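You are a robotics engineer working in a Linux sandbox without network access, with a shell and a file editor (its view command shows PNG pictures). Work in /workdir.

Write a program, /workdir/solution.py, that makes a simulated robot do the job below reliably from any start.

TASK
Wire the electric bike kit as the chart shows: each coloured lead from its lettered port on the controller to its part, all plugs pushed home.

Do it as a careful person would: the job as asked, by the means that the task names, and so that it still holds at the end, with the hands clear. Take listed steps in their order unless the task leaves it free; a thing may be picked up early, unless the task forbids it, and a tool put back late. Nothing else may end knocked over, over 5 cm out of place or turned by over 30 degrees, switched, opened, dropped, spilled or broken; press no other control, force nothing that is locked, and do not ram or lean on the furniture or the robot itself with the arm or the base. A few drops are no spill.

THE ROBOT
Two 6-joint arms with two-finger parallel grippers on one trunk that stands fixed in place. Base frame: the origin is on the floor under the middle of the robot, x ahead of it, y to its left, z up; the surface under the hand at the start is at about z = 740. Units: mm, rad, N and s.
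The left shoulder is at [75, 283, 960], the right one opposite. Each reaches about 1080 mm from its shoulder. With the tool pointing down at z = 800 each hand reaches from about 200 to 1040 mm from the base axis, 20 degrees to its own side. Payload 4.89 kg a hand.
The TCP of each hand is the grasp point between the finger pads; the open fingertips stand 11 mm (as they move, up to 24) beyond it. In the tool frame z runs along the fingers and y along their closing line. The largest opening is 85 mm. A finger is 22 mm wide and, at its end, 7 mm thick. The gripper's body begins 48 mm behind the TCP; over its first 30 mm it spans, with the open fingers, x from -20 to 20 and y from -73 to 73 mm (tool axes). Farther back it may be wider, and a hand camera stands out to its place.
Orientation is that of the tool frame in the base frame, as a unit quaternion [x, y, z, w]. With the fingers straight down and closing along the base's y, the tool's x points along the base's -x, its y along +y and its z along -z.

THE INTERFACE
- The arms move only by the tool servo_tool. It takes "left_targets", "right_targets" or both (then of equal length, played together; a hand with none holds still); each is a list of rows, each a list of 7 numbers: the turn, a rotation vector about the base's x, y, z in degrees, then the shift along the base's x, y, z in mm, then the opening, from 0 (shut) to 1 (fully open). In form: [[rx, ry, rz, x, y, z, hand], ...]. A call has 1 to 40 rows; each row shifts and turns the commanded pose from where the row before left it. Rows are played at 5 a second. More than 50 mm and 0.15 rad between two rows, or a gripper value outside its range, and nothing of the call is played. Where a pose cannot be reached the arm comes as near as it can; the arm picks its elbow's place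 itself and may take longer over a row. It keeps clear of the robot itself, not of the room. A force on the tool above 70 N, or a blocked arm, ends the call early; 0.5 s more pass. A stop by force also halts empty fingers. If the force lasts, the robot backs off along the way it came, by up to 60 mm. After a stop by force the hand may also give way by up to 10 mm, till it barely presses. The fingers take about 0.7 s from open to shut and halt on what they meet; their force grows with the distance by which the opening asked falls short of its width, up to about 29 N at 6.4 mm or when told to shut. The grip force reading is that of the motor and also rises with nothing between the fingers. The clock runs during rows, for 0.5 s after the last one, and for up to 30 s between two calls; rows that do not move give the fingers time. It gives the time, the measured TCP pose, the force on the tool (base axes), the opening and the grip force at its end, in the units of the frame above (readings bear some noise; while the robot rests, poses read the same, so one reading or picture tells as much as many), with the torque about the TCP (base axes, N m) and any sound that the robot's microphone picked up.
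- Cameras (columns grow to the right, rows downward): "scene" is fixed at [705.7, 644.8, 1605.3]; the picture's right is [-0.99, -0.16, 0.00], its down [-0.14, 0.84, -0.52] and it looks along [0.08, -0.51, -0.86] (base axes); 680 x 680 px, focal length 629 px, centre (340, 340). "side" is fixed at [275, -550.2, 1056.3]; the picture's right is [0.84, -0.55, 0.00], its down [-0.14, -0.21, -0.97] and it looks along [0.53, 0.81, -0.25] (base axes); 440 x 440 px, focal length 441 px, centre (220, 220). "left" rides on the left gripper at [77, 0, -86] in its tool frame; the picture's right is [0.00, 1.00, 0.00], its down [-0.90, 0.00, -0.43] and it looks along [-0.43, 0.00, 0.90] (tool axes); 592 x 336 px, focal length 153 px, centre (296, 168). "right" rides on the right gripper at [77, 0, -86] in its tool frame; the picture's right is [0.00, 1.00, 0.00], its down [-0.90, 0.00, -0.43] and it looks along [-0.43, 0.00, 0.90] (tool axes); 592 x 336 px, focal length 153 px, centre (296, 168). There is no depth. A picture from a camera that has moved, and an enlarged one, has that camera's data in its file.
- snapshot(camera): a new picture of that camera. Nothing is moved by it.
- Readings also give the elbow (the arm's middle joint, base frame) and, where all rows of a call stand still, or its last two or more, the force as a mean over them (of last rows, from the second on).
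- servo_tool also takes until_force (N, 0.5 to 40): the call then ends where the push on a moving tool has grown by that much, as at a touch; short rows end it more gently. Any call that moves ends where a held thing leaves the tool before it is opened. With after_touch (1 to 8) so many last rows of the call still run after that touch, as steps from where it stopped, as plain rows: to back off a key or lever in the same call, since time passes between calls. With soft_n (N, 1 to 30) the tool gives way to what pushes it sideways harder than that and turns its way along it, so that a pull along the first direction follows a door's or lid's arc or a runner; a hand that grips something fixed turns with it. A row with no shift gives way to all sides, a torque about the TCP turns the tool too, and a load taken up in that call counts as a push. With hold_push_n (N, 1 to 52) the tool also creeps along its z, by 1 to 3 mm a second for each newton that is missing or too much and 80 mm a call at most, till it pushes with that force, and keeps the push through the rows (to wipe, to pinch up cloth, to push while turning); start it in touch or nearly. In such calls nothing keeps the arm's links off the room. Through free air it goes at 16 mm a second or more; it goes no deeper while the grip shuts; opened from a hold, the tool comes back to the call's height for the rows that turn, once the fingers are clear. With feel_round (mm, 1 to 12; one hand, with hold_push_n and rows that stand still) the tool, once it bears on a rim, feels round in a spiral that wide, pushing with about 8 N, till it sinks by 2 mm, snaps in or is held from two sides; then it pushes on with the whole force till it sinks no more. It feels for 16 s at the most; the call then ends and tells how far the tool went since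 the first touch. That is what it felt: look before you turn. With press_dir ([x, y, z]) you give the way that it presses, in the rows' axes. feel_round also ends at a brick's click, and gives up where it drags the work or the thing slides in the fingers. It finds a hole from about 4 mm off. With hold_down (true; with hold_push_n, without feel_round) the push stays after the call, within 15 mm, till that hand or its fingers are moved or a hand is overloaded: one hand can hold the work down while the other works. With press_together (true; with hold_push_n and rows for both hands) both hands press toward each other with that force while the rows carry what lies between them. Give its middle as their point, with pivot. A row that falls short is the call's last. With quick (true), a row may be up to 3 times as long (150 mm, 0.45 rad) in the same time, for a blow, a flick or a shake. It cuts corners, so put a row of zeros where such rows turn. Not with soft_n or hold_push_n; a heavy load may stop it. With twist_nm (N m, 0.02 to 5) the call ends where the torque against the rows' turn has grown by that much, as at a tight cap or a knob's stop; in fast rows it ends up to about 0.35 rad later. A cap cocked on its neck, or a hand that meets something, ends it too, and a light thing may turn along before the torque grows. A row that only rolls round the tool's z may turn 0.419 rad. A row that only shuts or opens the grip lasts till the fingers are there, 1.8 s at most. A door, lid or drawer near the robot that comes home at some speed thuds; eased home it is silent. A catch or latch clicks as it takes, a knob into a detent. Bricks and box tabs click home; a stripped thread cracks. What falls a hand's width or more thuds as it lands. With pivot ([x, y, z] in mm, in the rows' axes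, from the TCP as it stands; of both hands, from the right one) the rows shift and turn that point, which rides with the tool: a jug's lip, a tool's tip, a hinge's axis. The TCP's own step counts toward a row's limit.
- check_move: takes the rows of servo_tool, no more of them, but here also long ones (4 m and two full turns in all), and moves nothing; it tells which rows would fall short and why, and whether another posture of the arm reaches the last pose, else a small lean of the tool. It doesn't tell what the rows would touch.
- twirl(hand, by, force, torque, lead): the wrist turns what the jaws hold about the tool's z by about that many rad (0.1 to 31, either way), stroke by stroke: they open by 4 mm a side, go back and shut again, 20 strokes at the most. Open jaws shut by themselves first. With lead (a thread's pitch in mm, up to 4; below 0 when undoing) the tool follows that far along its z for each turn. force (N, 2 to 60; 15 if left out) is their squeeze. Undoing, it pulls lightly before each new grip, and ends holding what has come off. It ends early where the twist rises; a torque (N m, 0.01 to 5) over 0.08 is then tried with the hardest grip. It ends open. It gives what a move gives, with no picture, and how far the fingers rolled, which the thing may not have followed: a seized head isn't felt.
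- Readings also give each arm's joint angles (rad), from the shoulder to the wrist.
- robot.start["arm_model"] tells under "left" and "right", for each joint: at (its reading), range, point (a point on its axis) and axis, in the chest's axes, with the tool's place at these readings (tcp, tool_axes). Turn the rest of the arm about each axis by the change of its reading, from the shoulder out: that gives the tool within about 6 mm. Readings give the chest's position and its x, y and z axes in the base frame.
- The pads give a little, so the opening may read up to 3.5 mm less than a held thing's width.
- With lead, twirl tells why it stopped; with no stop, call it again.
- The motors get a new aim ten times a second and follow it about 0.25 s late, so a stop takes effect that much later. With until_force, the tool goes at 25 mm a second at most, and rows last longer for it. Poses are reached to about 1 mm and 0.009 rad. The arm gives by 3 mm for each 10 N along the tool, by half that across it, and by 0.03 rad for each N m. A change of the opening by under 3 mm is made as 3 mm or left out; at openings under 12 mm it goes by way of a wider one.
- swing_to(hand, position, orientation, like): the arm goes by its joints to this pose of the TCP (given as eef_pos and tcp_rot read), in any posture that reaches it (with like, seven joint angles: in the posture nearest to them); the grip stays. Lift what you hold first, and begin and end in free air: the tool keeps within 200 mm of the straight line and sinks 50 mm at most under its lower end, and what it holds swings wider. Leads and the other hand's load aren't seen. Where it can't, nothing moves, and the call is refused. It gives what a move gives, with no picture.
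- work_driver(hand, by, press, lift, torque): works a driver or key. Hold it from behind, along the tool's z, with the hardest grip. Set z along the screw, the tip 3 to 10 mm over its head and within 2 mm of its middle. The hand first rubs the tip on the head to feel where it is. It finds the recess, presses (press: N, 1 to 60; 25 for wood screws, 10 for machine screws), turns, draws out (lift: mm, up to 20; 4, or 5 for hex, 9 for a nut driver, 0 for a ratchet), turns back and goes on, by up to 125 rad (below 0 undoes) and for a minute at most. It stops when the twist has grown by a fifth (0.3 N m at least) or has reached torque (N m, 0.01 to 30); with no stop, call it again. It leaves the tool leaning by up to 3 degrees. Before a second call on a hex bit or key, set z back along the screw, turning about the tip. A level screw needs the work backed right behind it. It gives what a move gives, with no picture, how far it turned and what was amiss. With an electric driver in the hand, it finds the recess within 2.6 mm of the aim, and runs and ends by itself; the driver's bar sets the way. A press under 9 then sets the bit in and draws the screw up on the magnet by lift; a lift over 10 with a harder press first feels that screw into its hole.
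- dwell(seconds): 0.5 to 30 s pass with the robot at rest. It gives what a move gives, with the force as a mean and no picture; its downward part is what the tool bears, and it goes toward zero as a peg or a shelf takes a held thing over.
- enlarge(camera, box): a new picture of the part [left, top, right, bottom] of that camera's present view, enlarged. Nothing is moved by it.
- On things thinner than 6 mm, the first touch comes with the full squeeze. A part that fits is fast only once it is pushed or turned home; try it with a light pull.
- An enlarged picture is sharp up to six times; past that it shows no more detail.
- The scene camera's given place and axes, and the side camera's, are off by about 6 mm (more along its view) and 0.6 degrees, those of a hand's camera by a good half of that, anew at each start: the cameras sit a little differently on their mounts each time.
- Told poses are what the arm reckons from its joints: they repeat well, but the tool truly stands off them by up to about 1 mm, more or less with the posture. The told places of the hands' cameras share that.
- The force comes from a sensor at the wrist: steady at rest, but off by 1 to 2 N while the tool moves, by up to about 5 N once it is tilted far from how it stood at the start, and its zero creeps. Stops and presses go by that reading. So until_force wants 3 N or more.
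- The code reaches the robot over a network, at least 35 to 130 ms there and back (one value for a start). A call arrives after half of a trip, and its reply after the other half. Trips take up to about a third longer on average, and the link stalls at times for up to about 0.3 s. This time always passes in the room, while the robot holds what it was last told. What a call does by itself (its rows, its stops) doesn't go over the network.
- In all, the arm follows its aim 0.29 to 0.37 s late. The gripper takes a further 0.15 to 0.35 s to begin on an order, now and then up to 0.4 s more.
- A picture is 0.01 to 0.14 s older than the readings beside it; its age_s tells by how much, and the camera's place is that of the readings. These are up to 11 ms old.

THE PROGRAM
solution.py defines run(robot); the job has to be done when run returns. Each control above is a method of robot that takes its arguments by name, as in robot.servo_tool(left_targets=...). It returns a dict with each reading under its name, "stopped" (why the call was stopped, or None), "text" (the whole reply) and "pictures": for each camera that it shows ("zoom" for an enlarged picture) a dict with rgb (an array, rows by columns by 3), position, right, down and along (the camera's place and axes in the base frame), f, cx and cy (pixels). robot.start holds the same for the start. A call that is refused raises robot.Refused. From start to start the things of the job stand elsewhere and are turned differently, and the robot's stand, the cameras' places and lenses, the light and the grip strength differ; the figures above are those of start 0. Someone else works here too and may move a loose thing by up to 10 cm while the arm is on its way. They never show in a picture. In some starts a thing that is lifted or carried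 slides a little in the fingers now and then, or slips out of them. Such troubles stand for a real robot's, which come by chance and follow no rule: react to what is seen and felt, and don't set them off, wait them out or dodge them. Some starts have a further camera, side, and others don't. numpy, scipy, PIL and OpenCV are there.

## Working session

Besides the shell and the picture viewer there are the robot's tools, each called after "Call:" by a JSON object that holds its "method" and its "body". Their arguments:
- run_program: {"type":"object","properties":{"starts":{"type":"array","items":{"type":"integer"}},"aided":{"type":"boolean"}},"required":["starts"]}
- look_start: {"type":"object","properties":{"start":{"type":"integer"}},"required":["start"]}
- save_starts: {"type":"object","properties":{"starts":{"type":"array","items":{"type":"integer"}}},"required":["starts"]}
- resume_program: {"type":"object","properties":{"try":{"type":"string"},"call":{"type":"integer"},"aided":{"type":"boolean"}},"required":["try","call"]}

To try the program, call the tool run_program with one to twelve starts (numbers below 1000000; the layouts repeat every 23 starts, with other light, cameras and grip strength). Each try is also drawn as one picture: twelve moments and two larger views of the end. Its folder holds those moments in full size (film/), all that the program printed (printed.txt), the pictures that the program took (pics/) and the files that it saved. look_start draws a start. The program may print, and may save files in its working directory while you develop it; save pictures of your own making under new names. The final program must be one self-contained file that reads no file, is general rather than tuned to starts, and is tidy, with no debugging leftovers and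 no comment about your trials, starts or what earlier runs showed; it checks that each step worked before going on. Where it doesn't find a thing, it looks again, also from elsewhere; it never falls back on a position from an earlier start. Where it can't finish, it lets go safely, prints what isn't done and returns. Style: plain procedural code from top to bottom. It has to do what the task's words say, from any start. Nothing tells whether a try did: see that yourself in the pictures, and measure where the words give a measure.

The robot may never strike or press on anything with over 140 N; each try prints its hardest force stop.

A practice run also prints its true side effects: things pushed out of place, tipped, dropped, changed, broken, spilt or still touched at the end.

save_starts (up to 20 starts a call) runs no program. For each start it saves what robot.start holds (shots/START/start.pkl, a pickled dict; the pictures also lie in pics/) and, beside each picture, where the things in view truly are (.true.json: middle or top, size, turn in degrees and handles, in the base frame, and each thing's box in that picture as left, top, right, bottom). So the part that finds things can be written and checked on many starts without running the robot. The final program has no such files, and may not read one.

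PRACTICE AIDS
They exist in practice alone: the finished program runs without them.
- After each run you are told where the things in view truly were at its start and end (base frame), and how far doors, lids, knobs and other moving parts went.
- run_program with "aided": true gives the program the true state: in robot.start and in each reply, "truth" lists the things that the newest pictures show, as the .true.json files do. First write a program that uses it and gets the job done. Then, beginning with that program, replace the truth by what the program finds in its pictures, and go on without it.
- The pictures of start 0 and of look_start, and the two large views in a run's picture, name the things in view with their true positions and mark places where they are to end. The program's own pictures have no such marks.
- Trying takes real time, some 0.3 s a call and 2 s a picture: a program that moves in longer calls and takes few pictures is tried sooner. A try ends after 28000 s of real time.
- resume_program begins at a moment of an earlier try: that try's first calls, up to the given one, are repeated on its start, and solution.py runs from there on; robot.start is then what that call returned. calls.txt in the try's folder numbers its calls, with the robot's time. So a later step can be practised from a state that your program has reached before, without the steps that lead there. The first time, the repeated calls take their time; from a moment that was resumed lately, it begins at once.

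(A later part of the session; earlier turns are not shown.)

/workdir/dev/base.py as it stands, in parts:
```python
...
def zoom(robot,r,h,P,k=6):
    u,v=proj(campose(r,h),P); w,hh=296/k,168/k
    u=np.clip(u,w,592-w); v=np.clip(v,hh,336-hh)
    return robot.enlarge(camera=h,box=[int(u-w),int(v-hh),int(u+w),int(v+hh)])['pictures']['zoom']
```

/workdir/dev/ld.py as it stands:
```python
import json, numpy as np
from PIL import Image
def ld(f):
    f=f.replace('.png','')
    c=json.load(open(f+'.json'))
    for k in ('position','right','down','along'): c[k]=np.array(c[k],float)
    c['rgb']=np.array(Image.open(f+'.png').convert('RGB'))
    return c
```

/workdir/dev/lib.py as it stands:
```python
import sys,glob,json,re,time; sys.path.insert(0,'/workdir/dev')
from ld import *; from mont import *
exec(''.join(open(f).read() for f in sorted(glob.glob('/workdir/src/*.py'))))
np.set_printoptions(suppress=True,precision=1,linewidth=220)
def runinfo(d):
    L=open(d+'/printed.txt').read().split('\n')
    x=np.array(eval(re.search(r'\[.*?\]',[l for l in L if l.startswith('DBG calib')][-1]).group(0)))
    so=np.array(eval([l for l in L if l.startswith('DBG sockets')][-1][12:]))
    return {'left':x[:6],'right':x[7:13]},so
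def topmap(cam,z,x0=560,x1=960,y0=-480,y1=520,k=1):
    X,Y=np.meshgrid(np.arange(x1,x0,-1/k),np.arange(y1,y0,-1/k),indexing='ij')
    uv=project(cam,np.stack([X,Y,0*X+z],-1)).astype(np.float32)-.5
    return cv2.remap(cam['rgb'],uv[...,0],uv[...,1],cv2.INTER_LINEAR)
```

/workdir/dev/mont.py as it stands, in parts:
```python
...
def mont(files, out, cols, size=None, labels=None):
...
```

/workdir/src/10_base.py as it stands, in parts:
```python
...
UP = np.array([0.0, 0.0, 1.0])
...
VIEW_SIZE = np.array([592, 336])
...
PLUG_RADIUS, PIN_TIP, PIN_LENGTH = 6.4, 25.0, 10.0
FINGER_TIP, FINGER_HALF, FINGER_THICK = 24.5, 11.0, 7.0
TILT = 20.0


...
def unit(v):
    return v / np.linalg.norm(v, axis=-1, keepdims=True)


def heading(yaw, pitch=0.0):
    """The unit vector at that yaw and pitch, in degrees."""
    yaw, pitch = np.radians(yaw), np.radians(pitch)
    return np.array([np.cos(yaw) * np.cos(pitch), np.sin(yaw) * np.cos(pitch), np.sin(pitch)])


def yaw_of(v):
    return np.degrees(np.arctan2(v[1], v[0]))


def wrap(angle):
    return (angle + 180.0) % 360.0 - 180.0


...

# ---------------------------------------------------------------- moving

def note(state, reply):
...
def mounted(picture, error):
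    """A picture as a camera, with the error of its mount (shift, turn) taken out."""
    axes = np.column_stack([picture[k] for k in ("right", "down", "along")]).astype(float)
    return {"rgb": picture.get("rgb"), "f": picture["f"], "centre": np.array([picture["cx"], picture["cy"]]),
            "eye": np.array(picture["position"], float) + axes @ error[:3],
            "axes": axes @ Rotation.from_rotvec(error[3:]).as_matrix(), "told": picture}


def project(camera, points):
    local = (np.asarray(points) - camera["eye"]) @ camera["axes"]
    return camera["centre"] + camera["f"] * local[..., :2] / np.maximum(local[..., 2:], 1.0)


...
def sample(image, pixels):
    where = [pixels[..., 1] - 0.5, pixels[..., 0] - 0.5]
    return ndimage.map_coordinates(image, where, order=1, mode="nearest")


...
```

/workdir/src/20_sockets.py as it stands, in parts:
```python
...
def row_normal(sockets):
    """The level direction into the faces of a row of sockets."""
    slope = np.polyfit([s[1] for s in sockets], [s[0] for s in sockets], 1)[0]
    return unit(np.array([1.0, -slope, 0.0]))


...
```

Call:
{"method": "run_program", "body": {"starts": [0,12,13,14,15,16,17,18,19,20,21,22]}}

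```text
start 0: the program ran to its end; ended at 51 s after 44 calls; force stops 0; side effects: none; picture: runs/011_start0/film.png
truly, at the start (base frame, mm): green lead middle [743.0, 218.0, 747.0]; green plug middle [731.0, 427.0, 746.0], turned -177.0 degrees; green plug middle [765.0, 9.0, 746.0], turned -174.0 degrees; yellow lead middle [665.0, 49.0, 742.0]; yellow plug middle [648.0, 258.0, 746.0], turned 5.0 degrees; yellow plug middle [682.0, -160.0, 746.0], turned 5.0 degrees; red lead middle [764.0, 122.0, 744.0]; red plug middle [759.0, 328.0, 746.0], turned 13.0 degrees; red plug middle [730.0, -84.0, 746.0], turned -7.0 degrees; blue lead middle [763.0, 106.0, 742.0]; blue plug middle [700.0, 305.0, 746.0], turned 17.0 degrees; blue plug middle [808.0, -98.0, 746.0], turned 12.0 degrees
truly, at the end (base frame, mm): green lead middle [743.0, 218.0, 747.0]; green plug middle [731.0, 427.0, 746.0], turned -177.0 degrees; green plug middle [765.0, 9.0, 746.0], turned -174.0 degrees; yellow lead middle [665.0, 49.0, 742.0]; yellow plug middle [648.0, 258.0, 746.0], turned 5.0 degrees; yellow plug middle [682.0, -160.0, 746.0], turned 5.0 degrees; red lead middle [764.0, 122.0, 744.0]; red plug middle [759.0, 328.0, 746.0], turned 13.0 degrees; red plug middle [730.0, -84.0, 746.0], turned -7.0 degrees; blue lead middle [763.0, 106.0, 742.0]; blue plug middle [700.0, 305.0, 746.0], turned 17.0 degrees; blue plug middle [808.0, -98.0, 746.0], turned 12.0 degrees
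DBG calib [-1.3149, -1.27, 1.3315, -0.0077, -0.001, 0.0067, -0.0017, -4.896, -2.9657, 2.5518, -0.0056, -0.0059, -0.0015, -0.0009]
DBG sockets [[846.3, 360.4, 775.6], [846.2, 263.1, 775.7], [846.4, 159.2, 775.8], [846.4, 123.2, 775.9], [846.5, 87.2, 775.8], [846.5, 51.2, 775.9], [846.7, -49.8, 775.8], [846.6, -154.7, 775.9]]
{'stopped': None, 'text': 'every row is in reach', 'every row is in reach': ''}
{'stopped': None, 'text': 'left hand would fall short: row 1, 2 (row 1: joint 3 at its end (1 is at the shoulder); short by 217.0 mm and 0.0 rad; no clear posture reaches the last pose from here)', 'left hand would fall short': 'row 1, 2 (row 1: joint 3 at its end (1 is at the shoulder); short by 217.0 mm and 0.0 rad; no clear posture reaches the last pose from here)'}
{'stopped': None, 'text': 'every row is in reach', 'every row is in reach': ''}
{'stopped': None, 'text': 'every row is in reach', 'every row is in reach': ''}
{'stopped': None, 'text': 'left hand would fall short: row 1 (row 1: the arm would meet the other arm; short by 80.0 mm and 0.0 rad; no clear posture reaches the last pose from here; it does with the tool turned by [-0.524, 0.0, 0.0] rad about the base axes)', 'left hand would fall short': 'row 1 (row 1: the arm would meet the other arm; short by 80.0 mm and 0.0 rad; no clear posture reaches the last pose from here; it does with the tool turned by [-0.524, 0.0, 0.0] rad about the base axes)'}

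start 12: the program ran to its end; ended at 49 s after 39 calls; force stops 0; side effects: none; picture: runs/011_start12/film.png
truly, at the start (base frame, mm): green lead middle [749.0, 102.0, 742.0]; green plug middle [781.0, 309.0, 746.0], turned -9.0 degrees; green plug middle [717.0, -106.0, 746.0], turned -9.0 degrees; yellow lead middle [664.0, -59.0, 742.0]; yellow plug middle [623.0, 146.0, 746.0], turned 9.0 degrees; yellow plug middle [706.0, -264.0, 746.0], turned 12.0 degrees; red lead middle [816.0, 74.0, 742.0]; red plug middle [829.0, 283.0, 746.0], turned -3.0 degrees; red plug middle [803.0, -136.0, 746.0], turned -3.0 degrees; blue lead middle [658.0, 36.0, 744.0]; blue plug middle [691.0, 243.0, 746.0], turned -7.0 degrees; blue plug middle [633.0, -172.0, 746.0], turned -6.0 degrees
truly, at the end (base frame, mm): green lead middle [749.0, 102.0, 742.0]; green plug middle [781.0, 309.0, 746.0], turned -9.0 degrees; green plug middle [717.0, -106.0, 746.0], turned -9.0 degrees; yellow lead middle [664.0, -59.0, 742.0]; yellow plug middle [623.0, 146.0, 746.0], turned 9.0 degrees; yellow plug middle [706.0, -264.0, 746.0], turned 12.0 degrees; red lead middle [816.0, 74.0, 742.0]; red plug middle [829.0, 283.0, 746.0], turned -3.0 degrees; red plug middle [803.0, -136.0, 746.0], turned -3.0 degrees; blue lead middle [658.0, 36.0, 744.0]; blue plug middle [691.0, 243.0, 746.0], turned -7.0 degrees; blue plug middle [633.0, -172.0, 746.0], turned -6.0 degrees; wiring chart middle [1078.0, -1.0, 873.0], turned -84.0 degrees
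DBG calib [0.7639, 3.8247, 6.2132, 0.0061, -0.002, -0.0038, -0.0008, -3.2812, 0.5155, -3.8522, -0.0074, 0.0009, -0.0026, 0.0005]
DBG sockets [[846.5, 259.4, 775.5], [846.5, 162.7, 775.7], [846.9, 58.8, 775.6], [847.0, 22.9, 775.6], [847.1, -13.1, 775.6], [847.2, -49.1, 775.6], [847.8, -150.0, 775.5], [847.0, -255.1, 776.1]]

start 13: the program ran to its end; ended at 49 s after 39 calls; force stops 0; side effects: none; picture: runs/011_start13/film.png
truly, at the start (base frame, mm): green lead middle [792.0, 61.0, 742.0]; green plug middle [793.0, 270.0, 746.0], turned 3.0 degrees; green plug middle [752.0, -143.0, 746.0], turned -22.0 degrees; yellow lead middle [643.0, 10.0, 742.0]; yellow plug middle [645.0, 220.0, 746.0], turned -1.0 degrees; yellow plug middle [641.0, -200.0, 746.0], turned -1.0 degrees; red lead middle [815.0, -109.0, 742.0]; red plug middle [820.0, 100.0, 746.0], turned -2.0 degrees; red plug middle [804.0, -319.0, 746.0], turned -2.0 degrees; blue lead middle [694.0, 34.0, 742.0]; blue plug middle [708.0, 243.0, 746.0], turned -4.0 degrees; blue plug middle [680.0, -175.0, 746.0], turned -4.0 degrees
truly, at the end (base frame, mm): green lead middle [792.0, 61.0, 742.0]; green plug middle [793.0, 270.0, 746.0], turned 3.0 degrees; green plug middle [752.0, -143.0, 746.0], turned -22.0 degrees; yellow lead middle [643.0, 10.0, 742.0]; yellow plug middle [645.0, 220.0, 746.0], turned -1.0 degrees; yellow plug middle [641.0, -200.0, 746.0], turned -1.0 degrees; red lead middle [815.0, -109.0, 742.0]; red plug middle [820.0, 100.0, 746.0], turned -2.0 degrees; red plug middle [804.0, -319.0, 746.0], turned -2.0 degrees; blue lead middle [694.0, 34.0, 742.0]; blue plug middle [708.0, 243.0, 746.0], turned -4.0 degrees; blue plug middle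 [680.0, -175.0, 746.0], turned -4.0 degrees; wiring chart middle [1128.0, 82.0, 873.0], turned -92.0 degrees
DBG calib [0.4746, 2.114, 0.0496, 0.0001, -0.0012, 0.0047, -0.0013, -1.0818, -0.3265, -0.2211, 0.0004, 0.0022, -0.0038, -0.0013]
DBG sockets [[848.2, 210.6, 776.0], [848.5, 113.3, 775.6], [848.1, 9.4, 775.8], [848.0, -26.6, 775.8], [847.9, -62.6, 775.9], [847.8, -98.6, 776.0], [847.3, -199.5, 776.4], [848.2, -304.9, 776.1]]

start 14: the program ran to its end; ended at 52 s after 39 calls; force stops 0; side effects: none; picture: runs/011_start14/film.png
truly, at the start (base frame, mm): green lead middle [760.0, -20.0, 742.0]; green plug middle [778.0, 189.0, 746.0], turned -5.0 degrees; green plug middle [741.0, -229.0, 746.0], turned -5.0 degrees; yellow lead middle [778.0, -221.0, 743.0]; yellow plug middle [818.0, -17.0, 747.0], turned -20.0 degrees; yellow plug middle [746.0, -428.0, 746.0], turned -9.0 degrees; red lead middle [802.0, -12.0, 744.0]; red plug middle [817.0, 197.0, 746.0], turned -3.0 degrees; red plug middle [779.0, -220.0, 750.0], turned -9.0 degrees; blue lead middle [686.0, -20.0, 742.0]; blue plug middle [666.0, 189.0, 746.0], turned 5.0 degrees; blue plug middle [706.0, -229.0, 746.0], turned 5.0 degrees
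truly, at the end (base frame, mm): green lead middle [760.0, -20.0, 742.0]; green plug middle [778.0, 189.0, 746.0], turned -5.0 degrees; green plug middle [741.0, -229.0, 746.0], turned -5.0 degrees; yellow lead middle [778.0, -221.0, 743.0]; yellow plug middle [818.0, -17.0, 747.0], turned -20.0 degrees; yellow plug middle [746.0, -428.0, 746.0], turned -9.0 degrees; red lead middle [802.0, -12.0, 744.0]; red plug middle [817.0, 197.0, 746.0], turned -3.0 degrees; red plug middle [779.0, -220.0, 750.0], turned -9.0 degrees; blue lead middle [686.0, -20.0, 742.0]; blue plug middle [666.0, 189.0, 746.0], turned 5.0 degrees; blue plug middle [706.0, -229.0, 746.0], turned 5.0 degrees; wiring chart middle [1147.0, -234.0, 873.0], turned -70.0 degrees
DBG calib [-1.2274, -1.2959, 1.5206, -0.0021, 0.0058, -0.0033, -0.0, -2.3552, 0.1723, -3.3979, -0.0059, -0.0002, -0.0031, -0.0017]
DBG sockets [[848.3, 160.5, 774.8], [847.6, 63.5, 775.1], [847.5, -40.3, 775.0], [847.5, -76.3, 775.0], [847.6, -112.2, 774.9], [847.6, -148.2, 774.9], [848.0, -249.0, 774.5], [848.5, -354.2, 774.2]]

start 15: the program ran to its end; ended at 51 s after 39 calls; force stops 0; side effects: none; picture: runs/011_start15/film.png
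truly, at the start (base frame, mm): green lead middle [833.0, 19.0, 744.0]; green plug middle [863.0, 226.0, 746.0], turned -8.0 degrees; green plug middle [786.0, -185.0, 746.0], turned -19.0 degrees; yellow lead middle [687.0, -32.0, 742.0]; yellow plug middle [711.0, 173.0, 746.0], turned 4.0 degrees; yellow plug middle [669.0, -238.0, 746.0], turned 7.0 degrees; red lead middle [809.0, -145.0, 742.0]; red plug middle [804.0, 62.0, 746.0], turned -6.0 degrees; red plug middle [820.0, -353.0, 746.0], turned -3.0 degrees; blue lead middle [700.0, -156.0, 743.0]; blue plug middle [671.0, 51.0, 746.0], turned 2.0 degrees; blue plug middle [738.0, -362.0, 746.0], turned 8.0 degrees
truly, at the end (base frame, mm): green lead middle [833.0, 19.0, 744.0]; green plug middle [863.0, 226.0, 746.0], turned -8.0 degrees; green plug middle [786.0, -185.0, 746.0], turned -19.0 degrees; yellow lead middle [687.0, -32.0, 742.0]; yellow plug middle [711.0, 173.0, 746.0], turned 4.0 degrees; yellow plug middle [669.0, -238.0, 746.0], turned 7.0 degrees; red lead middle [809.0, -145.0, 742.0]; red plug middle [804.0, 62.0, 746.0], turned -6.0 degrees; red plug middle [820.0, -353.0, 746.0], turned -3.0 degrees; blue lead middle [700.0, -156.0, 743.0]; blue plug middle [671.0, 51.0, 746.0], turned 2.0 degrees; blue plug middle [738.0, -362.0, 746.0], turned 8.0 degrees; wiring chart middle [1212.0, -216.0, 873.0], turned -103.0 degrees
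DBG calib [0.222, 3.5901, -8.2811, -0.0041, 0.0, 0.004, 0.0016, 0.9984, -1.7925, 3.9057, -0.0052, -0.0016, 0.0006, -0.0013]
DBG sockets [[896.8, 161.7, 775.2], [896.7, 64.6, 775.1], [896.7, -39.4, 775.0], [896.9, -75.5, 774.9], [896.7, -111.6, 774.9], [896.6, -147.6, 775.0], [897.6, -248.9, 774.7], [896.3, -353.5, 775.2]]

start 16: the program ran to its end; ended at 50 s after 39 calls; force stops 0; side effects: none; picture: runs/011_start16/film.png
truly, at the start (base frame, mm): green lead middle [780.0, 117.0, 742.0]; green plug middle [769.0, 325.0, 746.0], turned 7.0 degrees; green plug middle [815.0, -89.0, 746.0], turned 16.0 degrees; yellow lead middle [708.0, 20.0, 742.0]; yellow plug middle [656.0, 222.0, 746.0], turned 14.0 degrees; yellow plug middle [742.0, -186.0, 746.0], turned 9.0 degrees; red lead middle [776.0, -54.0, 747.0]; red plug middle [832.0, 147.0, 746.0], turned -12.0 degrees; red plug middle [763.0, -260.0, 746.0], turned 6.0 degrees; blue lead middle [703.0, 109.0, 745.0]; blue plug middle [719.0, 314.0, 746.0], turned 10.0 degrees; blue plug middle [674.0, -97.0, 746.0], turned 0.0 degrees
truly, at the end (base frame, mm): green lead middle [780.0, 117.0, 742.0]; green plug middle [769.0, 325.0, 746.0], turned 7.0 degrees; green plug middle [815.0, -89.0, 746.0], turned 16.0 degrees; yellow lead middle [708.0, 20.0, 742.0]; yellow plug middle [656.0, 222.0, 746.0], turned 14.0 degrees; yellow plug middle [742.0, -186.0, 746.0], turned 9.0 degrees; red lead middle [776.0, -54.0, 747.0]; red plug middle [832.0, 147.0, 746.0], turned -12.0 degrees; red plug middle [763.0, -260.0, 746.0], turned 6.0 degrees; blue lead middle [703.0, 109.0, 745.0]; blue plug middle [719.0, 314.0, 746.0], turned 10.0 degrees; blue plug middle [674.0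, -97.0, 746.0], turned 0.0 degrees
DBG calib [3.3063, 1.0016, 3.249, 0.002, 0.0012, -0.001, -0.0009, 0.4361, -1.0385, -8.9436, -0.0057, 0.0042, 0.003, 0.0028]
DBG sockets [[848.3, 310.4, 776.0], [848.6, 213.5, 775.6], [848.4, 109.5, 775.8], [848.4, 73.4, 775.8], [848.4, 37.4, 775.8], [848.4, 1.3, 775.8], [848.3, -99.6, 775.9], [849.0, -204.7, 775.8]]

start 17: the program ran to its end; ended at 50 s after 39 calls; force stops 0; side effects: none; picture: runs/011_start17/film.png
truly, at the start (base frame, mm): green lead middle [824.0, 107.0, 742.0]; green plug middle [831.0, 317.0, 746.0], turned -2.0 degrees; green plug middle [817.0, -102.0, 746.0], turned -2.0 degrees; yellow lead middle [695.0, -65.0, 743.0]; yellow plug middle [665.0, 141.0, 746.0], turned 5.0 degrees; yellow plug middle [719.0, -273.0, 746.0], turned 6.0 degrees; red lead middle [798.0, -59.0, 742.0]; red plug middle [799.0, 151.0, 746.0], turned 0.0 degrees; red plug middle [796.0, -268.0, 746.0], turned 0.0 degrees; blue lead middle [685.0, 111.0, 744.0]; blue plug middle [664.0, 319.0, 746.0], turned 4.0 degrees; blue plug middle [702.0, -99.0, 747.0], turned 6.0 degrees
truly, at the end (base frame, mm): green lead middle [824.0, 107.0, 742.0]; green plug middle [831.0, 317.0, 746.0], turned -2.0 degrees; green plug middle [817.0, -102.0, 746.0], turned -2.0 degrees; yellow lead middle [695.0, -65.0, 743.0]; yellow plug middle [665.0, 141.0, 746.0], turned 5.0 degrees; yellow plug middle [719.0, -273.0, 746.0], turned 6.0 degrees; red lead middle [798.0, -59.0, 742.0]; red plug middle [799.0, 151.0, 746.0], turned 0.0 degrees; red plug middle [796.0, -268.0, 746.0], turned 0.0 degrees; blue lead middle [685.0, 111.0, 744.0]; blue plug middle [664.0, 319.0, 746.0], turned 4.0 degrees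; blue plug middle [702.0, -99.0, 747.0], turned 6.0 degrees
DBG calib [0.9095, -0.0037, 0.8805, -0.0036, 0.0044, 0.0047, -0.001, 2.3716, -0.4233, -1.946, -0.0039, 0.0022, -0.001, -0.0042]
DBG sockets [[848.6, 260.6, 773.6], [847.2, 163.5, 774.4], [847.8, 59.5, 774.1], [847.8, 23.6, 774.1], [847.9, -12.4, 774.2], [848.0, -48.3, 774.2], [848.7, -149.1, 773.9], [848.7, -253.9, 774.0]]

start 18: the program ran to its end; ended at 55 s after 44 calls; force stops 0; side effects: none; picture: runs/011_start18/film.png
truly, at the start (base frame, mm): green lead middle [767.0, 265.0, 743.0]; green plug middle [816.0, 469.0, 746.0], turned -14.0 degrees; green plug middle [718.0, 62.0, 747.0], turned -10.0 degrees; yellow lead middle [726.0, 47.0, 742.0]; yellow plug middle [714.0, 256.0, 746.0], turned 2.0 degrees; yellow plug middle [738.0, -162.0, 746.0], turned 3.0 degrees; red lead middle [788.0, 135.0, 742.0]; red plug middle [814.0, 343.0, 746.0], turned -7.0 degrees; red plug middle [761.0, -73.0, 746.0], turned -7.0 degrees; blue lead middle [754.0, 229.0, 745.0]; blue plug middle [752.0, 439.0, 746.0], turned -3.0 degrees; blue plug middle [759.0, 20.0, 746.0], turned 0.0 degrees
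truly, at the end (base frame, mm): green lead middle [767.0, 265.0, 743.0]; green plug middle [816.0, 469.0, 746.0], turned -14.0 degrees; green plug middle [718.0, 62.0, 747.0], turned -10.0 degrees; yellow lead middle [726.0, 47.0, 742.0]; yellow plug middle [714.0, 256.0, 746.0], turned 2.0 degrees; yellow plug middle [738.0, -162.0, 746.0], turned 3.0 degrees; red lead middle [788.0, 135.0, 742.0]; red plug middle [814.0, 343.0, 746.0], turned -7.0 degrees; red plug middle [761.0, -73.0, 746.0], turned -7.0 degrees; blue lead middle [754.0, 229.0, 745.0]; blue plug middle [752.0, 439.0, 746.0], turned -3.0 degrees; blue plug middle [759.0, 20.0, 746.0], turned 0.0 degrees
DBG calib [0.8072, -2.0135, 10.1166, 0.0005, 0.0008, 0.0002, 0.0027, -2.0541, -3.7102, -1.7379, 0.0014, -0.0054, -0.0012, 0.0027]
DBG sockets [[847.6, 361.0, 776.6], [848.4, 264.3, 775.8], [848.1, 160.2, 775.6], [848.2, 124.1, 775.4], [848.2, 87.9, 775.4], [848.1, 51.8, 775.4], [847.7, -49.2, 775.5], [848.5, -154.1, 775.5]]
{'stopped': None, 'text': 'every row is in reach', 'every row is in reach': ''}
{'stopped': None, 'text': 'left hand would fall short: row 1, 2 (row 1: joint 3 at its end (1 is at the shoulder); short by 217.0 mm and 0.0 rad; no clear posture reaches the last pose from here)', 'left hand would fall short': 'row 1, 2 (row 1: joint 3 at its end (1 is at the shoulder); short by 217.0 mm and 0.0 rad; no clear posture reaches the last pose from here)'}
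{'stopped': None, 'text': 'every row is in reach', 'every row is in reach': ''}
{'stopped': None, 'text': 'every row is in reach', 'every row is in reach': ''}
{'stopped': None, 'text': 'left hand would fall short: row 1 (row 1: the arm would meet the other arm; short by 80.0 mm and 0.0 rad; no clear posture reaches the last pose from here; it does with the tool turned by [-0.524, 0.0, 0.0] rad about the base axes)', 'left hand would fall short': 'row 1 (row 1: the arm would meet the other arm; short by 80.0 mm and 0.0 rad; no clear posture reaches the last pose from here; it does with the tool turned by [-0.524, 0.0, 0.0] rad about the base axes)'}

start 19: the program ran to its end; ended at 49 s after 39 calls; force stops 0; side effects: none; picture: runs/011_start19/film.png
truly, at the start (base frame, mm): green lead middle [772.0, 102.0, 744.0]; green plug middle [758.0, 310.0, 746.0], turned 7.0 degrees; green plug middle [813.0, -103.0, 746.0], turned 16.0 degrees; yellow lead middle [644.0, -81.0, 742.0]; yellow plug middle [634.0, 128.0, 746.0], turned 3.0 degrees; yellow plug middle [654.0, -291.0, 746.0], turned 3.0 degrees; red lead middle [778.0, -93.0, 742.0]; red plug middle [810.0, 113.0, 746.0], turned -8.0 degrees; red plug middle [760.0, -302.0, 746.0], turned -4.0 degrees; blue lead middle [738.0, 21.0, 742.0]; blue plug middle [759.0, 229.0, 746.0], turned -9.0 degrees; blue plug middle [719.0, -187.0, 746.0], turned -6.0 degrees
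truly, at the end (base frame, mm): green lead middle [772.0, 102.0, 744.0]; green plug middle [758.0, 310.0, 746.0], turned 7.0 degrees; green plug middle [813.0, -103.0, 746.0], turned 16.0 degrees; yellow lead middle [644.0, -81.0, 742.0]; yellow plug middle [634.0, 128.0, 746.0], turned 3.0 degrees; yellow plug middle [654.0, -291.0, 746.0], turned 3.0 degrees; red lead middle [778.0, -93.0, 742.0]; red plug middle [810.0, 113.0, 746.0], turned -8.0 degrees; red plug middle [760.0, -302.0, 746.0], turned -4.0 degrees; blue lead middle [738.0, 21.0, 742.0]; blue plug middle [759.0, 229.0, 746.0], turned -9.0 degrees; blue plug middle [719.0, -187.0, 746.0], turned -6.0 degrees; wiring chart middle [1136.0, 116.0, 873.0], turned -80.0 degrees
DBG calib [-2.7898, -0.9648, 3.037, 0.0021, -0.0017, -0.0005, -0.0017, -0.0129, 0.5935, -1.0362, -0.0043, -0.0022, 0.004, 0.0018]
DBG sockets [[846.9, 260.3, 776.4], [848.3, 163.7, 775.6], [847.4, 59.7, 776.1], [847.5, 23.7, 776.0], [847.5, -12.3, 776.0], [847.4, -48.4, 776.1], [848.1, -149.4, 775.8], [847.6, -254.8, 776.1]]

start 20: the program ran to its end; ended at 51 s after 39 calls; force stops 0; side effects: none; picture: runs/011_start20/film.png
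truly, at the start (base frame, mm): green lead middle [793.0, -20.0, 742.0]; green plug middle [793.0, 189.0, 746.0], turned 0.0 degrees; green plug middle [794.0, -230.0, 746.0], turned 0.0 degrees; yellow lead middle [773.0, -146.0, 742.0]; yellow plug middle [765.0, 64.0, 746.0], turned 2.0 degrees; yellow plug middle [781.0, -355.0, 746.0], turned 2.0 degrees; red lead middle [842.0, -115.0, 742.0]; red plug middle [860.0, 94.0, 746.0], turned -5.0 degrees; red plug middle [823.0, -324.0, 746.0], turned -5.0 degrees; blue lead middle [708.0, -106.0, 742.0]; blue plug middle [688.0, 103.0, 746.0], turned 5.0 degrees; blue plug middle [727.0, -315.0, 746.0], turned 5.0 degrees
truly, at the end (base frame, mm): green lead middle [793.0, -20.0, 742.0]; green plug middle [793.0, 189.0, 746.0], turned 0.0 degrees; green plug middle [794.0, -230.0, 746.0], turned 0.0 degrees; yellow lead middle [773.0, -146.0, 742.0]; yellow plug middle [765.0, 64.0, 746.0], turned 2.0 degrees; yellow plug middle [781.0, -355.0, 746.0], turned 2.0 degrees; red lead middle [842.0, -115.0, 742.0]; red plug middle [860.0, 94.0, 746.0], turned -5.0 degrees; red plug middle [823.0, -324.0, 746.0], turned -5.0 degrees; blue lead middle [708.0, -106.0, 742.0]; blue plug middle [688.0, 103.0, 746.0], turned 5.0 degrees; blue plug middle [727.0, -315.0, 746.0], turned 5.0 degrees; wiring chart middle [1207.0, 1.0, 873.0], turned -99.0 degrees
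DBG calib [-2.0061, -5.1262, -0.2383, -0.0112, -0.002, 0.005, 0.0009, 1.4824, -0.0647, -1.276, -0.0054, 0.0005, 0.0019, -0.0009]
DBG sockets [[896.9, 160.5, 775.8], [896.7, 63.5, 775.8], [896.8, -40.3, 775.6], [896.8, -76.4, 775.6], [896.7, -112.4, 775.6], [896.7, -148.4, 775.6], [896.6, -249.2, 775.7], [897.2, -354.6, 775.4]]

start 21: the program ran to its end; ended at 51 s after 39 calls; force stops 0; side effects: none; picture: runs/011_start21/film.png
truly, at the start (base frame, mm): green lead middle [783.0, -131.0, 742.0]; green plug middle [740.0, 74.0, 746.0], turned 12.0 degrees; green plug middle [826.0, -337.0, 746.0], turned 12.0 degrees; yellow lead middle [690.0, 31.0, 744.0]; yellow plug middle [746.0, 232.0, 746.0], turned -7.0 degrees; yellow plug middle [635.0, -169.0, 746.0], turned -7.0 degrees; red lead middle [811.0, -52.0, 742.0]; red plug middle [802.0, 158.0, 746.0], turned 3.0 degrees; red plug middle [820.0, -261.0, 746.0], turned 3.0 degrees; blue lead middle [688.0, -100.0, 742.0]; blue plug middle [699.0, 109.0, 746.0], turned -5.0 degrees; blue plug middle [676.0, -309.0, 746.0], turned -3.0 degrees
truly, at the end (base frame, mm): green lead middle [783.0, -131.0, 742.0]; green plug middle [740.0, 74.0, 746.0], turned 12.0 degrees; green plug middle [826.0, -337.0, 746.0], turned 12.0 degrees; yellow lead middle [690.0, 31.0, 744.0]; yellow plug middle [746.0, 232.0, 746.0], turned -7.0 degrees; yellow plug middle [635.0, -169.0, 746.0], turned -7.0 degrees; red lead middle [811.0, -52.0, 742.0]; red plug middle [802.0, 158.0, 746.0], turned 3.0 degrees; red plug middle [820.0, -261.0, 746.0], turned 3.0 degrees; blue lead middle [688.0, -100.0, 742.0]; blue plug middle [699.0, 109.0, 746.0], turned -5.0 degrees; blue plug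 middle [676.0, -309.0, 746.0], turned -3.0 degrees; wiring chart middle [1159.0, -137.0, 873.0], turned -95.0 degrees
DBG calib [1.5782, 3.0007, 0.8769, 0.0017, -0.0032, -0.0033, 0.0028, 0.1716, -0.0815, 6.6161, 0.0135, -0.0013, 0.0002, 0.0013]
DBG sockets [[846.9, 210.3, 776.0], [847.0, 113.3, 776.0], [847.3, 9.3, 775.9], [847.3, -26.8, 775.9], [847.4, -62.8, 775.9], [847.4, -98.9, 775.9], [847.3, -200.0, 776.1], [847.6, -305.0, 776.0]]

start 22: the program ran to its end; ended at 51 s after 39 calls; force stops 0; side effects: none; picture: runs/011_start22/film.png
truly, at the start (base frame, mm): green lead middle [700.0, 47.0, 742.0]; green plug middle [657.0, 252.0, 746.0], turned 12.0 degrees; green plug middle [744.0, -159.0, 746.0], turned 12.0 degrees; yellow lead middle [674.0, -157.0, 742.0]; yellow plug middle [661.0, 52.0, 746.0], turned 4.0 degrees; yellow plug middle [689.0, -367.0, 746.0], turned 4.0 degrees; red lead middle [783.0, -69.0, 747.0]; red plug middle [773.0, 139.0, 746.0], turned -5.0 degrees; red plug middle [824.0, -274.0, 746.0], turned 10.0 degrees; blue lead middle [804.0, -37.0, 749.0]; blue plug middle [825.0, 172.0, 746.0], turned -2.0 degrees; blue plug middle [766.0, -243.0, 746.0], turned -18.0 degrees
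truly, at the end (base frame, mm): green lead middle [700.0, 47.0, 742.0]; green plug middle [657.0, 252.0, 746.0], turned 12.0 degrees; green plug middle [744.0, -159.0, 746.0], turned 12.0 degrees; yellow lead middle [674.0, -157.0, 742.0]; yellow plug middle [661.0, 52.0, 746.0], turned 4.0 degrees; yellow plug middle [689.0, -367.0, 746.0], turned 4.0 degrees; red lead middle [783.0, -69.0, 747.0]; red plug middle [773.0, 139.0, 746.0], turned -5.0 degrees; red plug middle [824.0, -274.0, 746.0], turned 10.0 degrees; blue lead middle [804.0, -37.0, 749.0]; blue plug middle [825.0, 172.0, 746.0], turned -2.0 degrees; blue plug middle [766.0, -243.0, 746.0], turned -18.0 degrees; wiring chart middle [1132.0, 68.0, 873.0], turned -76.0 degrees
DBG calib [-0.1762, 0.83, 4.5381, -0.0033, -0.0004, -0.0012, -0.0032, 0.3022, -2.5717, 1.8918, 0.0046, -0.0037, 0.0064, -0.0005]
DBG sockets [[848.6, 259.3, 775.7], [848.9, 162.5, 775.7], [848.5, 58.5, 775.8], [848.4, 22.5, 775.9], [848.6, -13.4, 775.7], [848.4, -49.4, 775.9], [847.8, -150.4, 776.2], [848.5, -255.4, 775.9]]
```

```bash
cd /workdir && cat >> dev/lib.py <<'E'
def truth(s):
    T=json.load(open(glob.glob(f'/workdir/shots/{s}/pics/*scene*.true.json')[0]))['things']
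    return T
def hand_of(p,mid): return 'left' if p['position'][1]>mid else 'right'
E
cat > /tmp/a.py <<'E'
exec(open('dev/lib.py').read())
import collections
st=collections.defaultdict(list)
ims=[]
for s in [0]+list(range(12,23)):
    d=f'runs/011_start{s}'
    m,so=runinfo(d)
    fs=sorted(glob.glob(d+'/pics/*zoom.png'))[-4:]
    for k,f in enumerate(fs):
        p=ld(f); c=mounted(p,m[['left','right'][k%2]])
        rgb=c['rgb'].astype(np.float32); g=np.median(rgb.reshape(-1,3),0); n=rgb/g
        if s in (14,18): ims.append(f)
        for t in truth(s):
            if 'plug' in t['name']:
                uv=project(c,np.array(t['centre']))
                if (uv>8).all() and (uv<VIEW_SIZE-8).all():
                    u,v=uv.astype(int); px=n[v-2:v+3,u-4:u+5].reshape(-1,3)
                    st[t['name']].append(px)
for k,v in st.items():
    v=np.concatenate(v); hsv=cv2.cvtColor(v[None].astype(np.float32),cv2.COLOR_RGB2HSV)[0]
    h=wrap(hsv[:,0]) if 'red' in k else hsv[:,0]
    print(k,np.median(v,0).round(2).tolist(),np.percentile(h,[1,10,50,90,99]),np.percentile(hsv[:,1]*100,[1,10,50,90,99]),np.percentile(hsv[:,2]*100,[1,50,99]))
mont(ims,'v/a.png',2)
E
python3 /tmp/a.py
```

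```text
red plug [1.2899999618530273, 0.5299999713897705, 0.5099999904632568] [-15.6  -5.    1.6   2.7   3.4] [47.8 54.  61.  69.7 74.4] [ 74.2 129.4 214.2]
green plug [0.5, 1.0099999904632568, 0.6100000143051147] [128.1 131.  133.4 144.7 155.7] [38.4 43.9 51.  57.7 63.1] [ 51.9 100.5 238.5]
blue plug [0.49000000953674316, 0.7699999809265137, 1.2400000095367432] [212.9 217.  218.6 221.3 223.3] [47.  52.8 60.9 67.3 72.9] [ 88.1 124.1 212.4]
yellow plug [1.409999966621399, 1.2699999809265137, 0.5099999904632568] [45.  46.4 48.9 56.7 66.6] [42.1 50.5 64.3 76.  81.1] [109.6 141.1 197. ]
```

View /workdir/v/a.png

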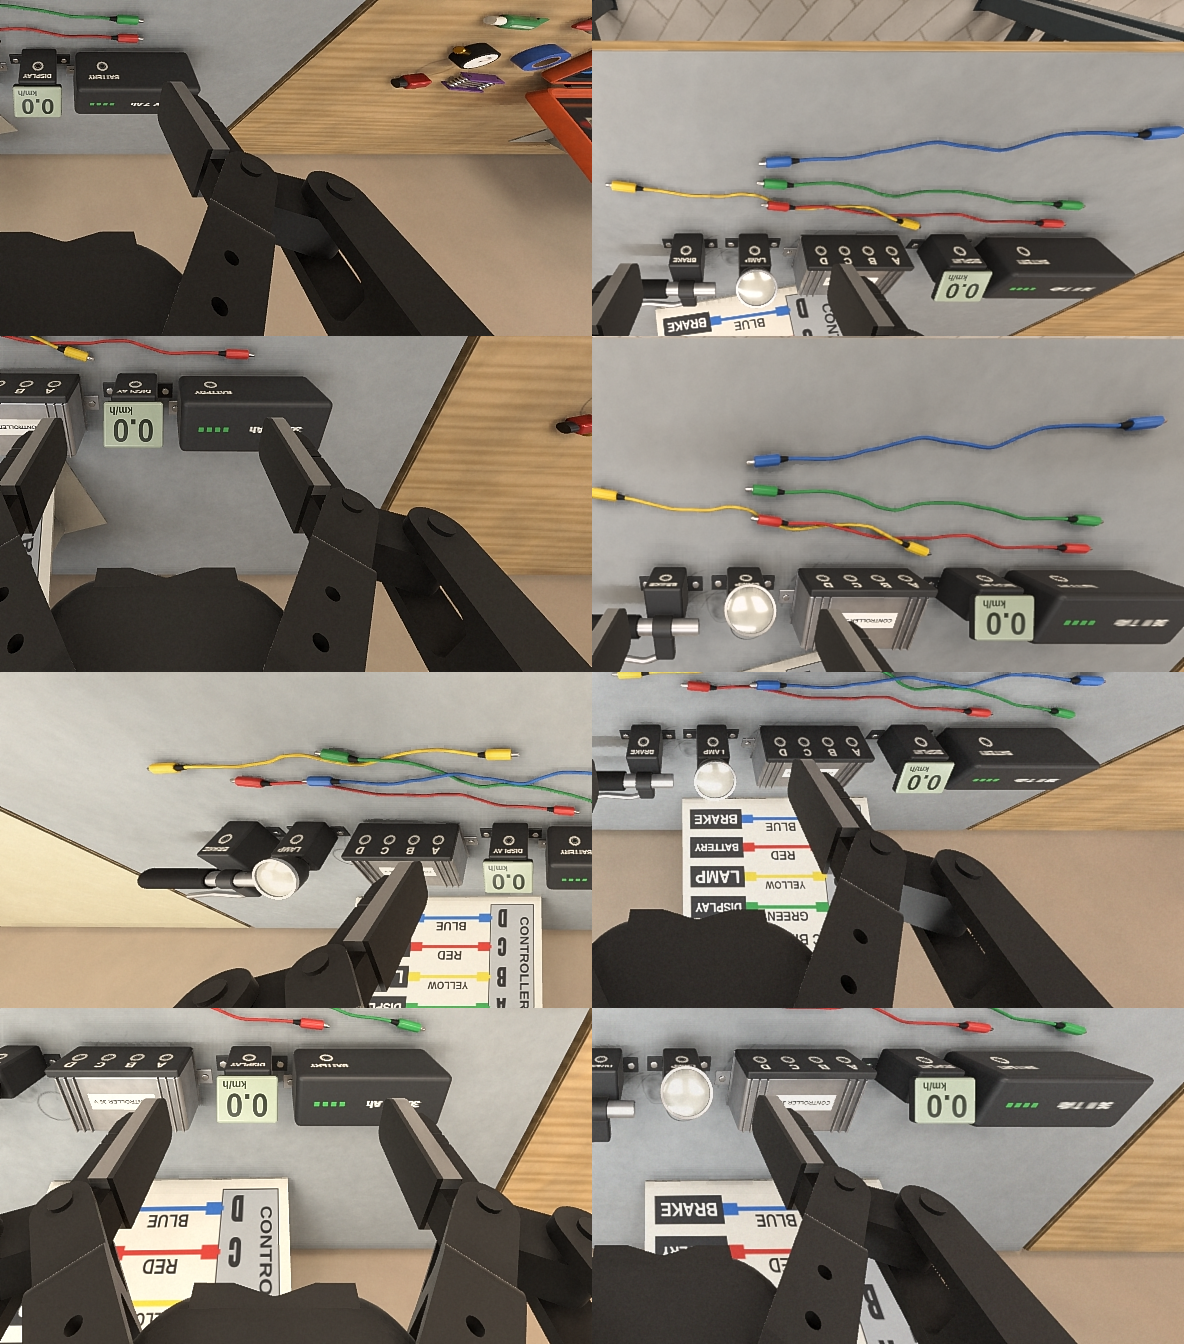

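```bash
cd /workdir && cat > src/40_leads.py <<'E'


# ---------------------------------------------------------------- leads

def painted(camera):
    """Add to a picture how strongly each pixel shows each lead's colour, and how dark it is."""
    rgb = camera["rgb"].astype(np.float32)
    plain = (np.ptp(rgb, axis=2) < 0.3 * rgb.max(2)) & (rgb.max(2) > 45)
    camera["level"] = rgb / (np.median(rgb[plain], axis=0) if plain.any() else 128)
    hue, vivid, value = cv2.split(cv2.cvtColor(camera["level"].astype(np.float32), cv2.COLOR_RGB2HSV))
    strength = np.clip((vivid - 0.15) / 0.25, 0, 1) * (value > 0.35)
    camera["paint"] = {colour: strength * ((hue - low) % 360 < high - low) for colour, (low, high) in HUES.items()}
    camera["dark"] = np.clip((0.75 - value) / 0.25, 0, 1) * (vivid < 0.4)
    return camera


def in_view(camera, points):
    """Which points lie in the picture and short of the part that the fingers hide."""
    local = (points - camera["eye"]) @ camera["axes"]
    pixels = project(camera, points)
    return ((pixels > 1) & (pixels < VIEW_SIZE - 1)).all(-1) & (local[..., 1] < 0.14 * local[..., 2])


def shade(views, colour, points):
    """How surely a lead is at these points: all pictures that cover a point must show it there."""
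    least = np.full(points.shape[:-1], 2.0)
    for camera in views:
        shown = sample(camera["paint"][colour], project(camera, points))
        least = np.where(in_view(camera, points), np.minimum(least, shown), least)
    return least % 2.0


def bench_grid(kit, height, pitch):
    """Points over the bench in front of the sockets."""
    ahead, left = np.meshgrid(np.arange(-340, 30, pitch), np.arange(-560, 560, pitch), indexing="ij")
    return from_kit(kit, np.stack([ahead, left, np.full(ahead.shape, height)], -1))


def plug_likeness(camera, colour, centres, yaws):
    """How much the picture looks like a plug at each of these centres and headings."""
    ahead = np.stack([np.cos(np.radians(yaws)), np.sin(np.radians(yaws)), 0 * yaws], -1)[:, None, None]

    def seen(image, along, across):
        offsets = ahead * np.array(along)[:, None, None] + np.cross(UP, ahead) * np.array(across)[:, None]
        return sample(image, project(camera, centres[:, None, None, None] + offsets))

    paint, length = camera["paint"][colour], np.arange(-13.5, 14, 4.5)
    barrel = seen(paint, length, [-5, -2, 2, 5]).mean((2, 3))
    around = seen(paint, length, [-10, 10]).mean((2, 3)) + seen(paint, [-19, 19], [-5, 5]).mean((2, 3))
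    boot = seen(camera["dark"], [-19, -22], [-1, 1]).max(2).mean(2)
    cable = seen(paint, [-30, -34, -38], [-4, -2, 0, 2, 4]).max(3).mean(2)
    return barrel - 0.6 * around + 0.3 * boot + 0.3 * cable


def spot_plugs(camera, colour, grid):
    """The plugs of one colour that a picture shows on a level grid with a pitch of 2 mm."""
    paint = sample(camera["paint"][colour], project(camera, grid)) * in_view(camera, grid)
    thick = ndimage.uniform_filter(paint, 5)
    centres = grid[(thick > 0.62) & (ndimage.uniform_filter(paint, 19) < 0.5)]
    centres = centres[in_view(camera, centres[:, None] + 24 * np.array([heading(a) for a in range(0, 360, 90)])).all(1)]
    yaws, found = np.arange(-180.0, 180.0, 7.5), []
    if len(centres):
        likeness = plug_likeness(camera, colour, centres, yaws)
        for k in np.argsort(-likeness.max(1)):
            if likeness[k].max() > 0.95 and all(np.linalg.norm(centres[k] - p["centre"]) > 13 for p in found):
                found.append({"colour": colour, "centre": centres[k], "axis": heading(yaws[likeness[k].argmax()]),
                              "likeness": likeness[k].max()})
    return found


def plug_outline(centre, axis, eye):
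    """Points on the edges of a plug's coloured barrel, with the way along and out of the edge."""
    facing = unit(eye - centre - ((eye - centre) @ axis) * axis)
    side = np.cross(axis, facing)
    marks = [(centre + along * axis + PLUG_RADIUS * k * side, axis, k * side)
             for along in np.linspace(-12.5, 12.5, 9) for k in (-1, 1)]
    from_behind = (eye - centre) @ axis < 0
    for along, radius, span in ((14.55, 6.1, 55), (-15.0, 4.1, 80) if from_behind else (-14.55, 6.1, 55)):
        for turn in np.radians(np.linspace(-span, span, 13)):
            marks.append((centre + along * axis + radius * (np.cos(turn) * facing + np.sin(turn) * side),
                          np.cos(turn) * side - np.sin(turn) * facing, np.sign(along) * axis))
    return np.array(marks).transpose(1, 0, 2)


def barrel_edges(camera, colour, centre, axis, reach):
    """Where the colour ends near each point of a plug's outline: pixels, normals, and which were found."""
    points, along, outward = plug_outline(centre, axis, camera["eye"])
    pixels = project(camera, points)
    normals = unit(project(camera, points + 0.1 * along) - pixels)[:, ::-1] * [1, -1]
    normals *= np.sign(((project(camera, points + 0.1 * outward) - pixels) * normals).sum(1))[:, None]
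    hue = np.radians(np.mean(HUES[colour]) - np.array([0, 120, 240]))
    scale = camera["f"] / ((centre - camera["eye"]) @ camera["axes"][:, 2])
    steps = np.arange(-reach * scale - 2, reach * scale + 2, 0.25)
    profile = sample(camera["level"] @ np.cos(hue), pixels[:, None] + normals[:, None] * steps[:, None])
    fall = -4 * ndimage.gaussian_filter1d(profile, 4, axis=1, order=1)
    best = fall.argmax(1)
    found = (fall.max(1) > 0.04) & (best > 0) & (best < len(steps) - 1)
    return pixels + normals * steps[best, None], normals / scale, found


def fit_plug(views, plug, frame, leeway):
    """Fit a plug's outline to pictures; leeway is how far it may shift and turn along a frame's axes."""
    def posed(x):
        return plug["centre"] + frame @ x[:3], Rotation.from_rotvec(frame @ x[3:], degrees=True).apply(plug["axis"])

    def misfit(x):
        out = [((project(camera, plug_outline(*posed(x), camera["eye"])[0]) - pixels) * normals).sum(1)[found]
               for camera, (pixels, normals, found) in zip(views, edges)]
        return np.concatenate(out)

    def softened(x):
        return np.r_[np.arcsinh(misfit(x) / 0.25), x / leeway]

    x = np.zeros(6)
    for reach in (4, 3, 2, 1, 1):
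        edges = [barrel_edges(camera, plug["colour"], *posed(x), reach) for camera in views]
        x = optimize.least_squares(softened, x, diff_step=None, ftol=1e-3).x
    agree = (abs(misfit(x)) < 0.6).sum() / sum(len(found) for _, _, found in edges)
    return {**plug, "centre": posed(x)[0], "axis": posed(x)[1], "agree": agree}
E
cat > /tmp/patch.py <<'E'
import re
s=open('/workdir/src/10_base.py').read()
s=s.replace('''TILT = 20.0
''','''TILT = 24.0
HUES = {"red": (-22, 18), "yellow": (41, 75), "green": (105, 165), "blue": (200, 240)}
''')
s=s.replace('''# ---------------------------------------------------------------- moving
''','''def to_kit(kit, points):
    """Base frame to the kit's: into the sockets' faces, left along their row, up from the bench."""
    return (points - kit["origin"]) @ kit["axes"]


def from_kit(kit, points):
    return kit["origin"] + np.asarray(points) @ kit["axes"].T


# ---------------------------------------------------------------- moving
''')
open('/workdir/src/10_base.py','w').write(s)
E
python3 /tmp/patch.py
cat >> dev/lib.py <<'E'
def mkkit(so):
    inw=row_normal(so); o=so.mean(0)-35.7*UP
    return {'origin':o,'axes':np.column_stack([inw,np.cross(UP,inw),UP]),'sockets':so}
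E
cat > /tmp/a.py <<'E'
exec(open('dev/lib.py').read())
errs=[];t0=time.time();sc=[]
for s in range(12):
    d=f'runs/010_start{s}'
    m,so=runinfo(d); kit=mkkit(so)
    fs=sorted(glob.glob(d+'/pics/*zoom.png'))[-6:-2]
    T=[t for t in truth(s) if 'plug' in t['name']]
    grid=bench_grid(kit,6.4,2)
    for k,f in enumerate(fs):
        c=painted(mounted(ld(f),m[['left','right'][k%2]]))
        for col in HUES:
            P=spot_plugs(c,col,grid)
            TT=[t for t in T if col in t['name']]
            for p in P:
                t=min(TT,key=lambda t:np.linalg.norm(p['centre']-t['centre']))
                e=p['centre']-t['centre']
                sign=1 if t['centre'][1]==max(u['centre'][1] for u in TT) else -1
                ty=(t['yaw']+90)%180*1; ty=ty if sign>0 else ty-180
                if np.linalg.norm(e[:2])>6 or abs(wrap(yaw_of(p['axis'])-ty))>12: print('bad',s,k,col,p['centre'],e,yaw_of(p['axis']),ty,p['likeness'])
                else:
                    sc.append(p['likeness'])
                    q=fit_plug([c],p,np.eye(3),np.array([5,5,1.,10,10,15]))
                    errs.append([*e[:2],wrap(yaw_of(p['axis'])-ty),*(q['centre']-t['centre']),wrap(yaw_of(q['axis'])-ty),q['agree']*100])
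            for t in TT:
                if in_view(c,np.array(t['centre'])+30*np.array([heading(a) for a in range(0,360,90)])).all() and not any(np.linalg.norm(p['centre']-t['centre'])<8 for p in P): print('miss',s,k,t['name'],t['centre'])
errs=np.array(errs); print(len(errs),errs.mean(0),errs.std(0),abs(errs).max(0),errs.min(0),time.time()-t0,np.percentile(sc,[0,1,10,50])*100)
E
python3 /tmp/a.py
```

```text
bad 1 0 blue [ 745.7 -173.4  746.3] [ 3.7 -6.4 -3.7] -75.0 -68.0 1.5348699
miss 1 0 blue plug [742.0, -167.0, 750.0]
bad 2 0 red [801.2 128.9 745.8] [ -3.8 -39.1  -0.2] -90.0 87.0 0.9954704
bad 3 0 red [832.9  19.1 746.3] [11.9 38.1  0.3] 75.0 -113.0 1.055845
bad 3 1 red [834.9  21.1 746.3] [13.9 40.1  0.3] 75.0 -113.0 1.032928
bad 5 0 yellow [806.4  32.4 746.1] [-12.6 -39.6   0.1] -105.00000000000001 77.0 1.1069875
bad 5 1 yellow [810.4  34.4 746.1] [ -8.6 -37.6   0.1] -112.5 77.0 1.0856326
bad 5 2 yellow [806.4  28.4 746.1] [-12.6 -43.6   0.1] -112.5 77.0 1.0914149
bad 5 3 red [814.4 -67.6 746.1] [-23.6  30.4   0.1] 127.50000000000001 -57.0 1.0214286
bad 7 0 blue [800.9 256.7 746. ] [ -7.1 -38.3   0. ] -105.00000000000001 84.0 1.0432928
bad 7 1 blue [800.9 294.7 746. ] [-7.1 -0.3  0. ] 97.5 84.0 0.95403373
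bad 8 1 red [810.1 217.1 746.7] [-2.9  2.1  0.7] 97.5 81.0 1.1186023
bad 8 1 red [808.2 177.1 746.7] [ -4.8 -37.9   0.7] -97.5 81.0 1.0449963
bad 11 1 yellow [ 740.1 -206.7  745.6] [-4.9 40.3 -0.4] 97.5 -80.0 1.0075393
196 [-0.2  0.3  0.3 -0.2  0.3  0.1  0.  90.2] [1.2 1.4 2.6 1.  0.8 0.9 1.2 7.4] [  5.    4.9   9.    2.3   2.5   4.    5.3 100. ] [-5.  -4.4 -7.  -2.3 -1.6 -4.  -4.8 68.2] 30.952855110168457 [116.8 130.5 153.4 158.3]
```

```bash
cd /workdir && grep -h -B1 -A3 "first touch" runs/00[3-9]*/printed.txt | cut -c1-400 | head -20; cat runs/011_start0/calls.txt | tail -12 | cut -c1-200
```

```text
0,3.5 65.9 [813.5, -49.2, 797.1] [-0.3, 0.8, -1.4] 12.0 []
feel 72.3 [824.1, -48.7, 797.8] [-2.8, 0.4, -0.8] 12.0 ['the right tool went since the first touch: [10.2, -1.8, 2.9]', 'heard: snap']
stopped in row 3 (right hand): it sank and bears again, or is held from two sides; the commanded pose is now the measured one
push 73.6 [824.1, -48.7, 797.8] [-4.7, -0.2, -1.0] 12.0 []
push 74.9 [824.2, -48.6, 797.9] [-7.6, -0.6, -0.3] 12.0 []
33 45.9 s enlarge
34 48.8 s servo_tool
35 48.9 s enlarge
36 48.9 s enlarge
37 50.8 s servo_tool
38 50.9 s enlarge
39 50.9 s enlarge
40 51.0 s check_move
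41 51.0 s check_move
42 51.1 s check_move
43 51.1 s check_move
44 51.2 s check_move
```

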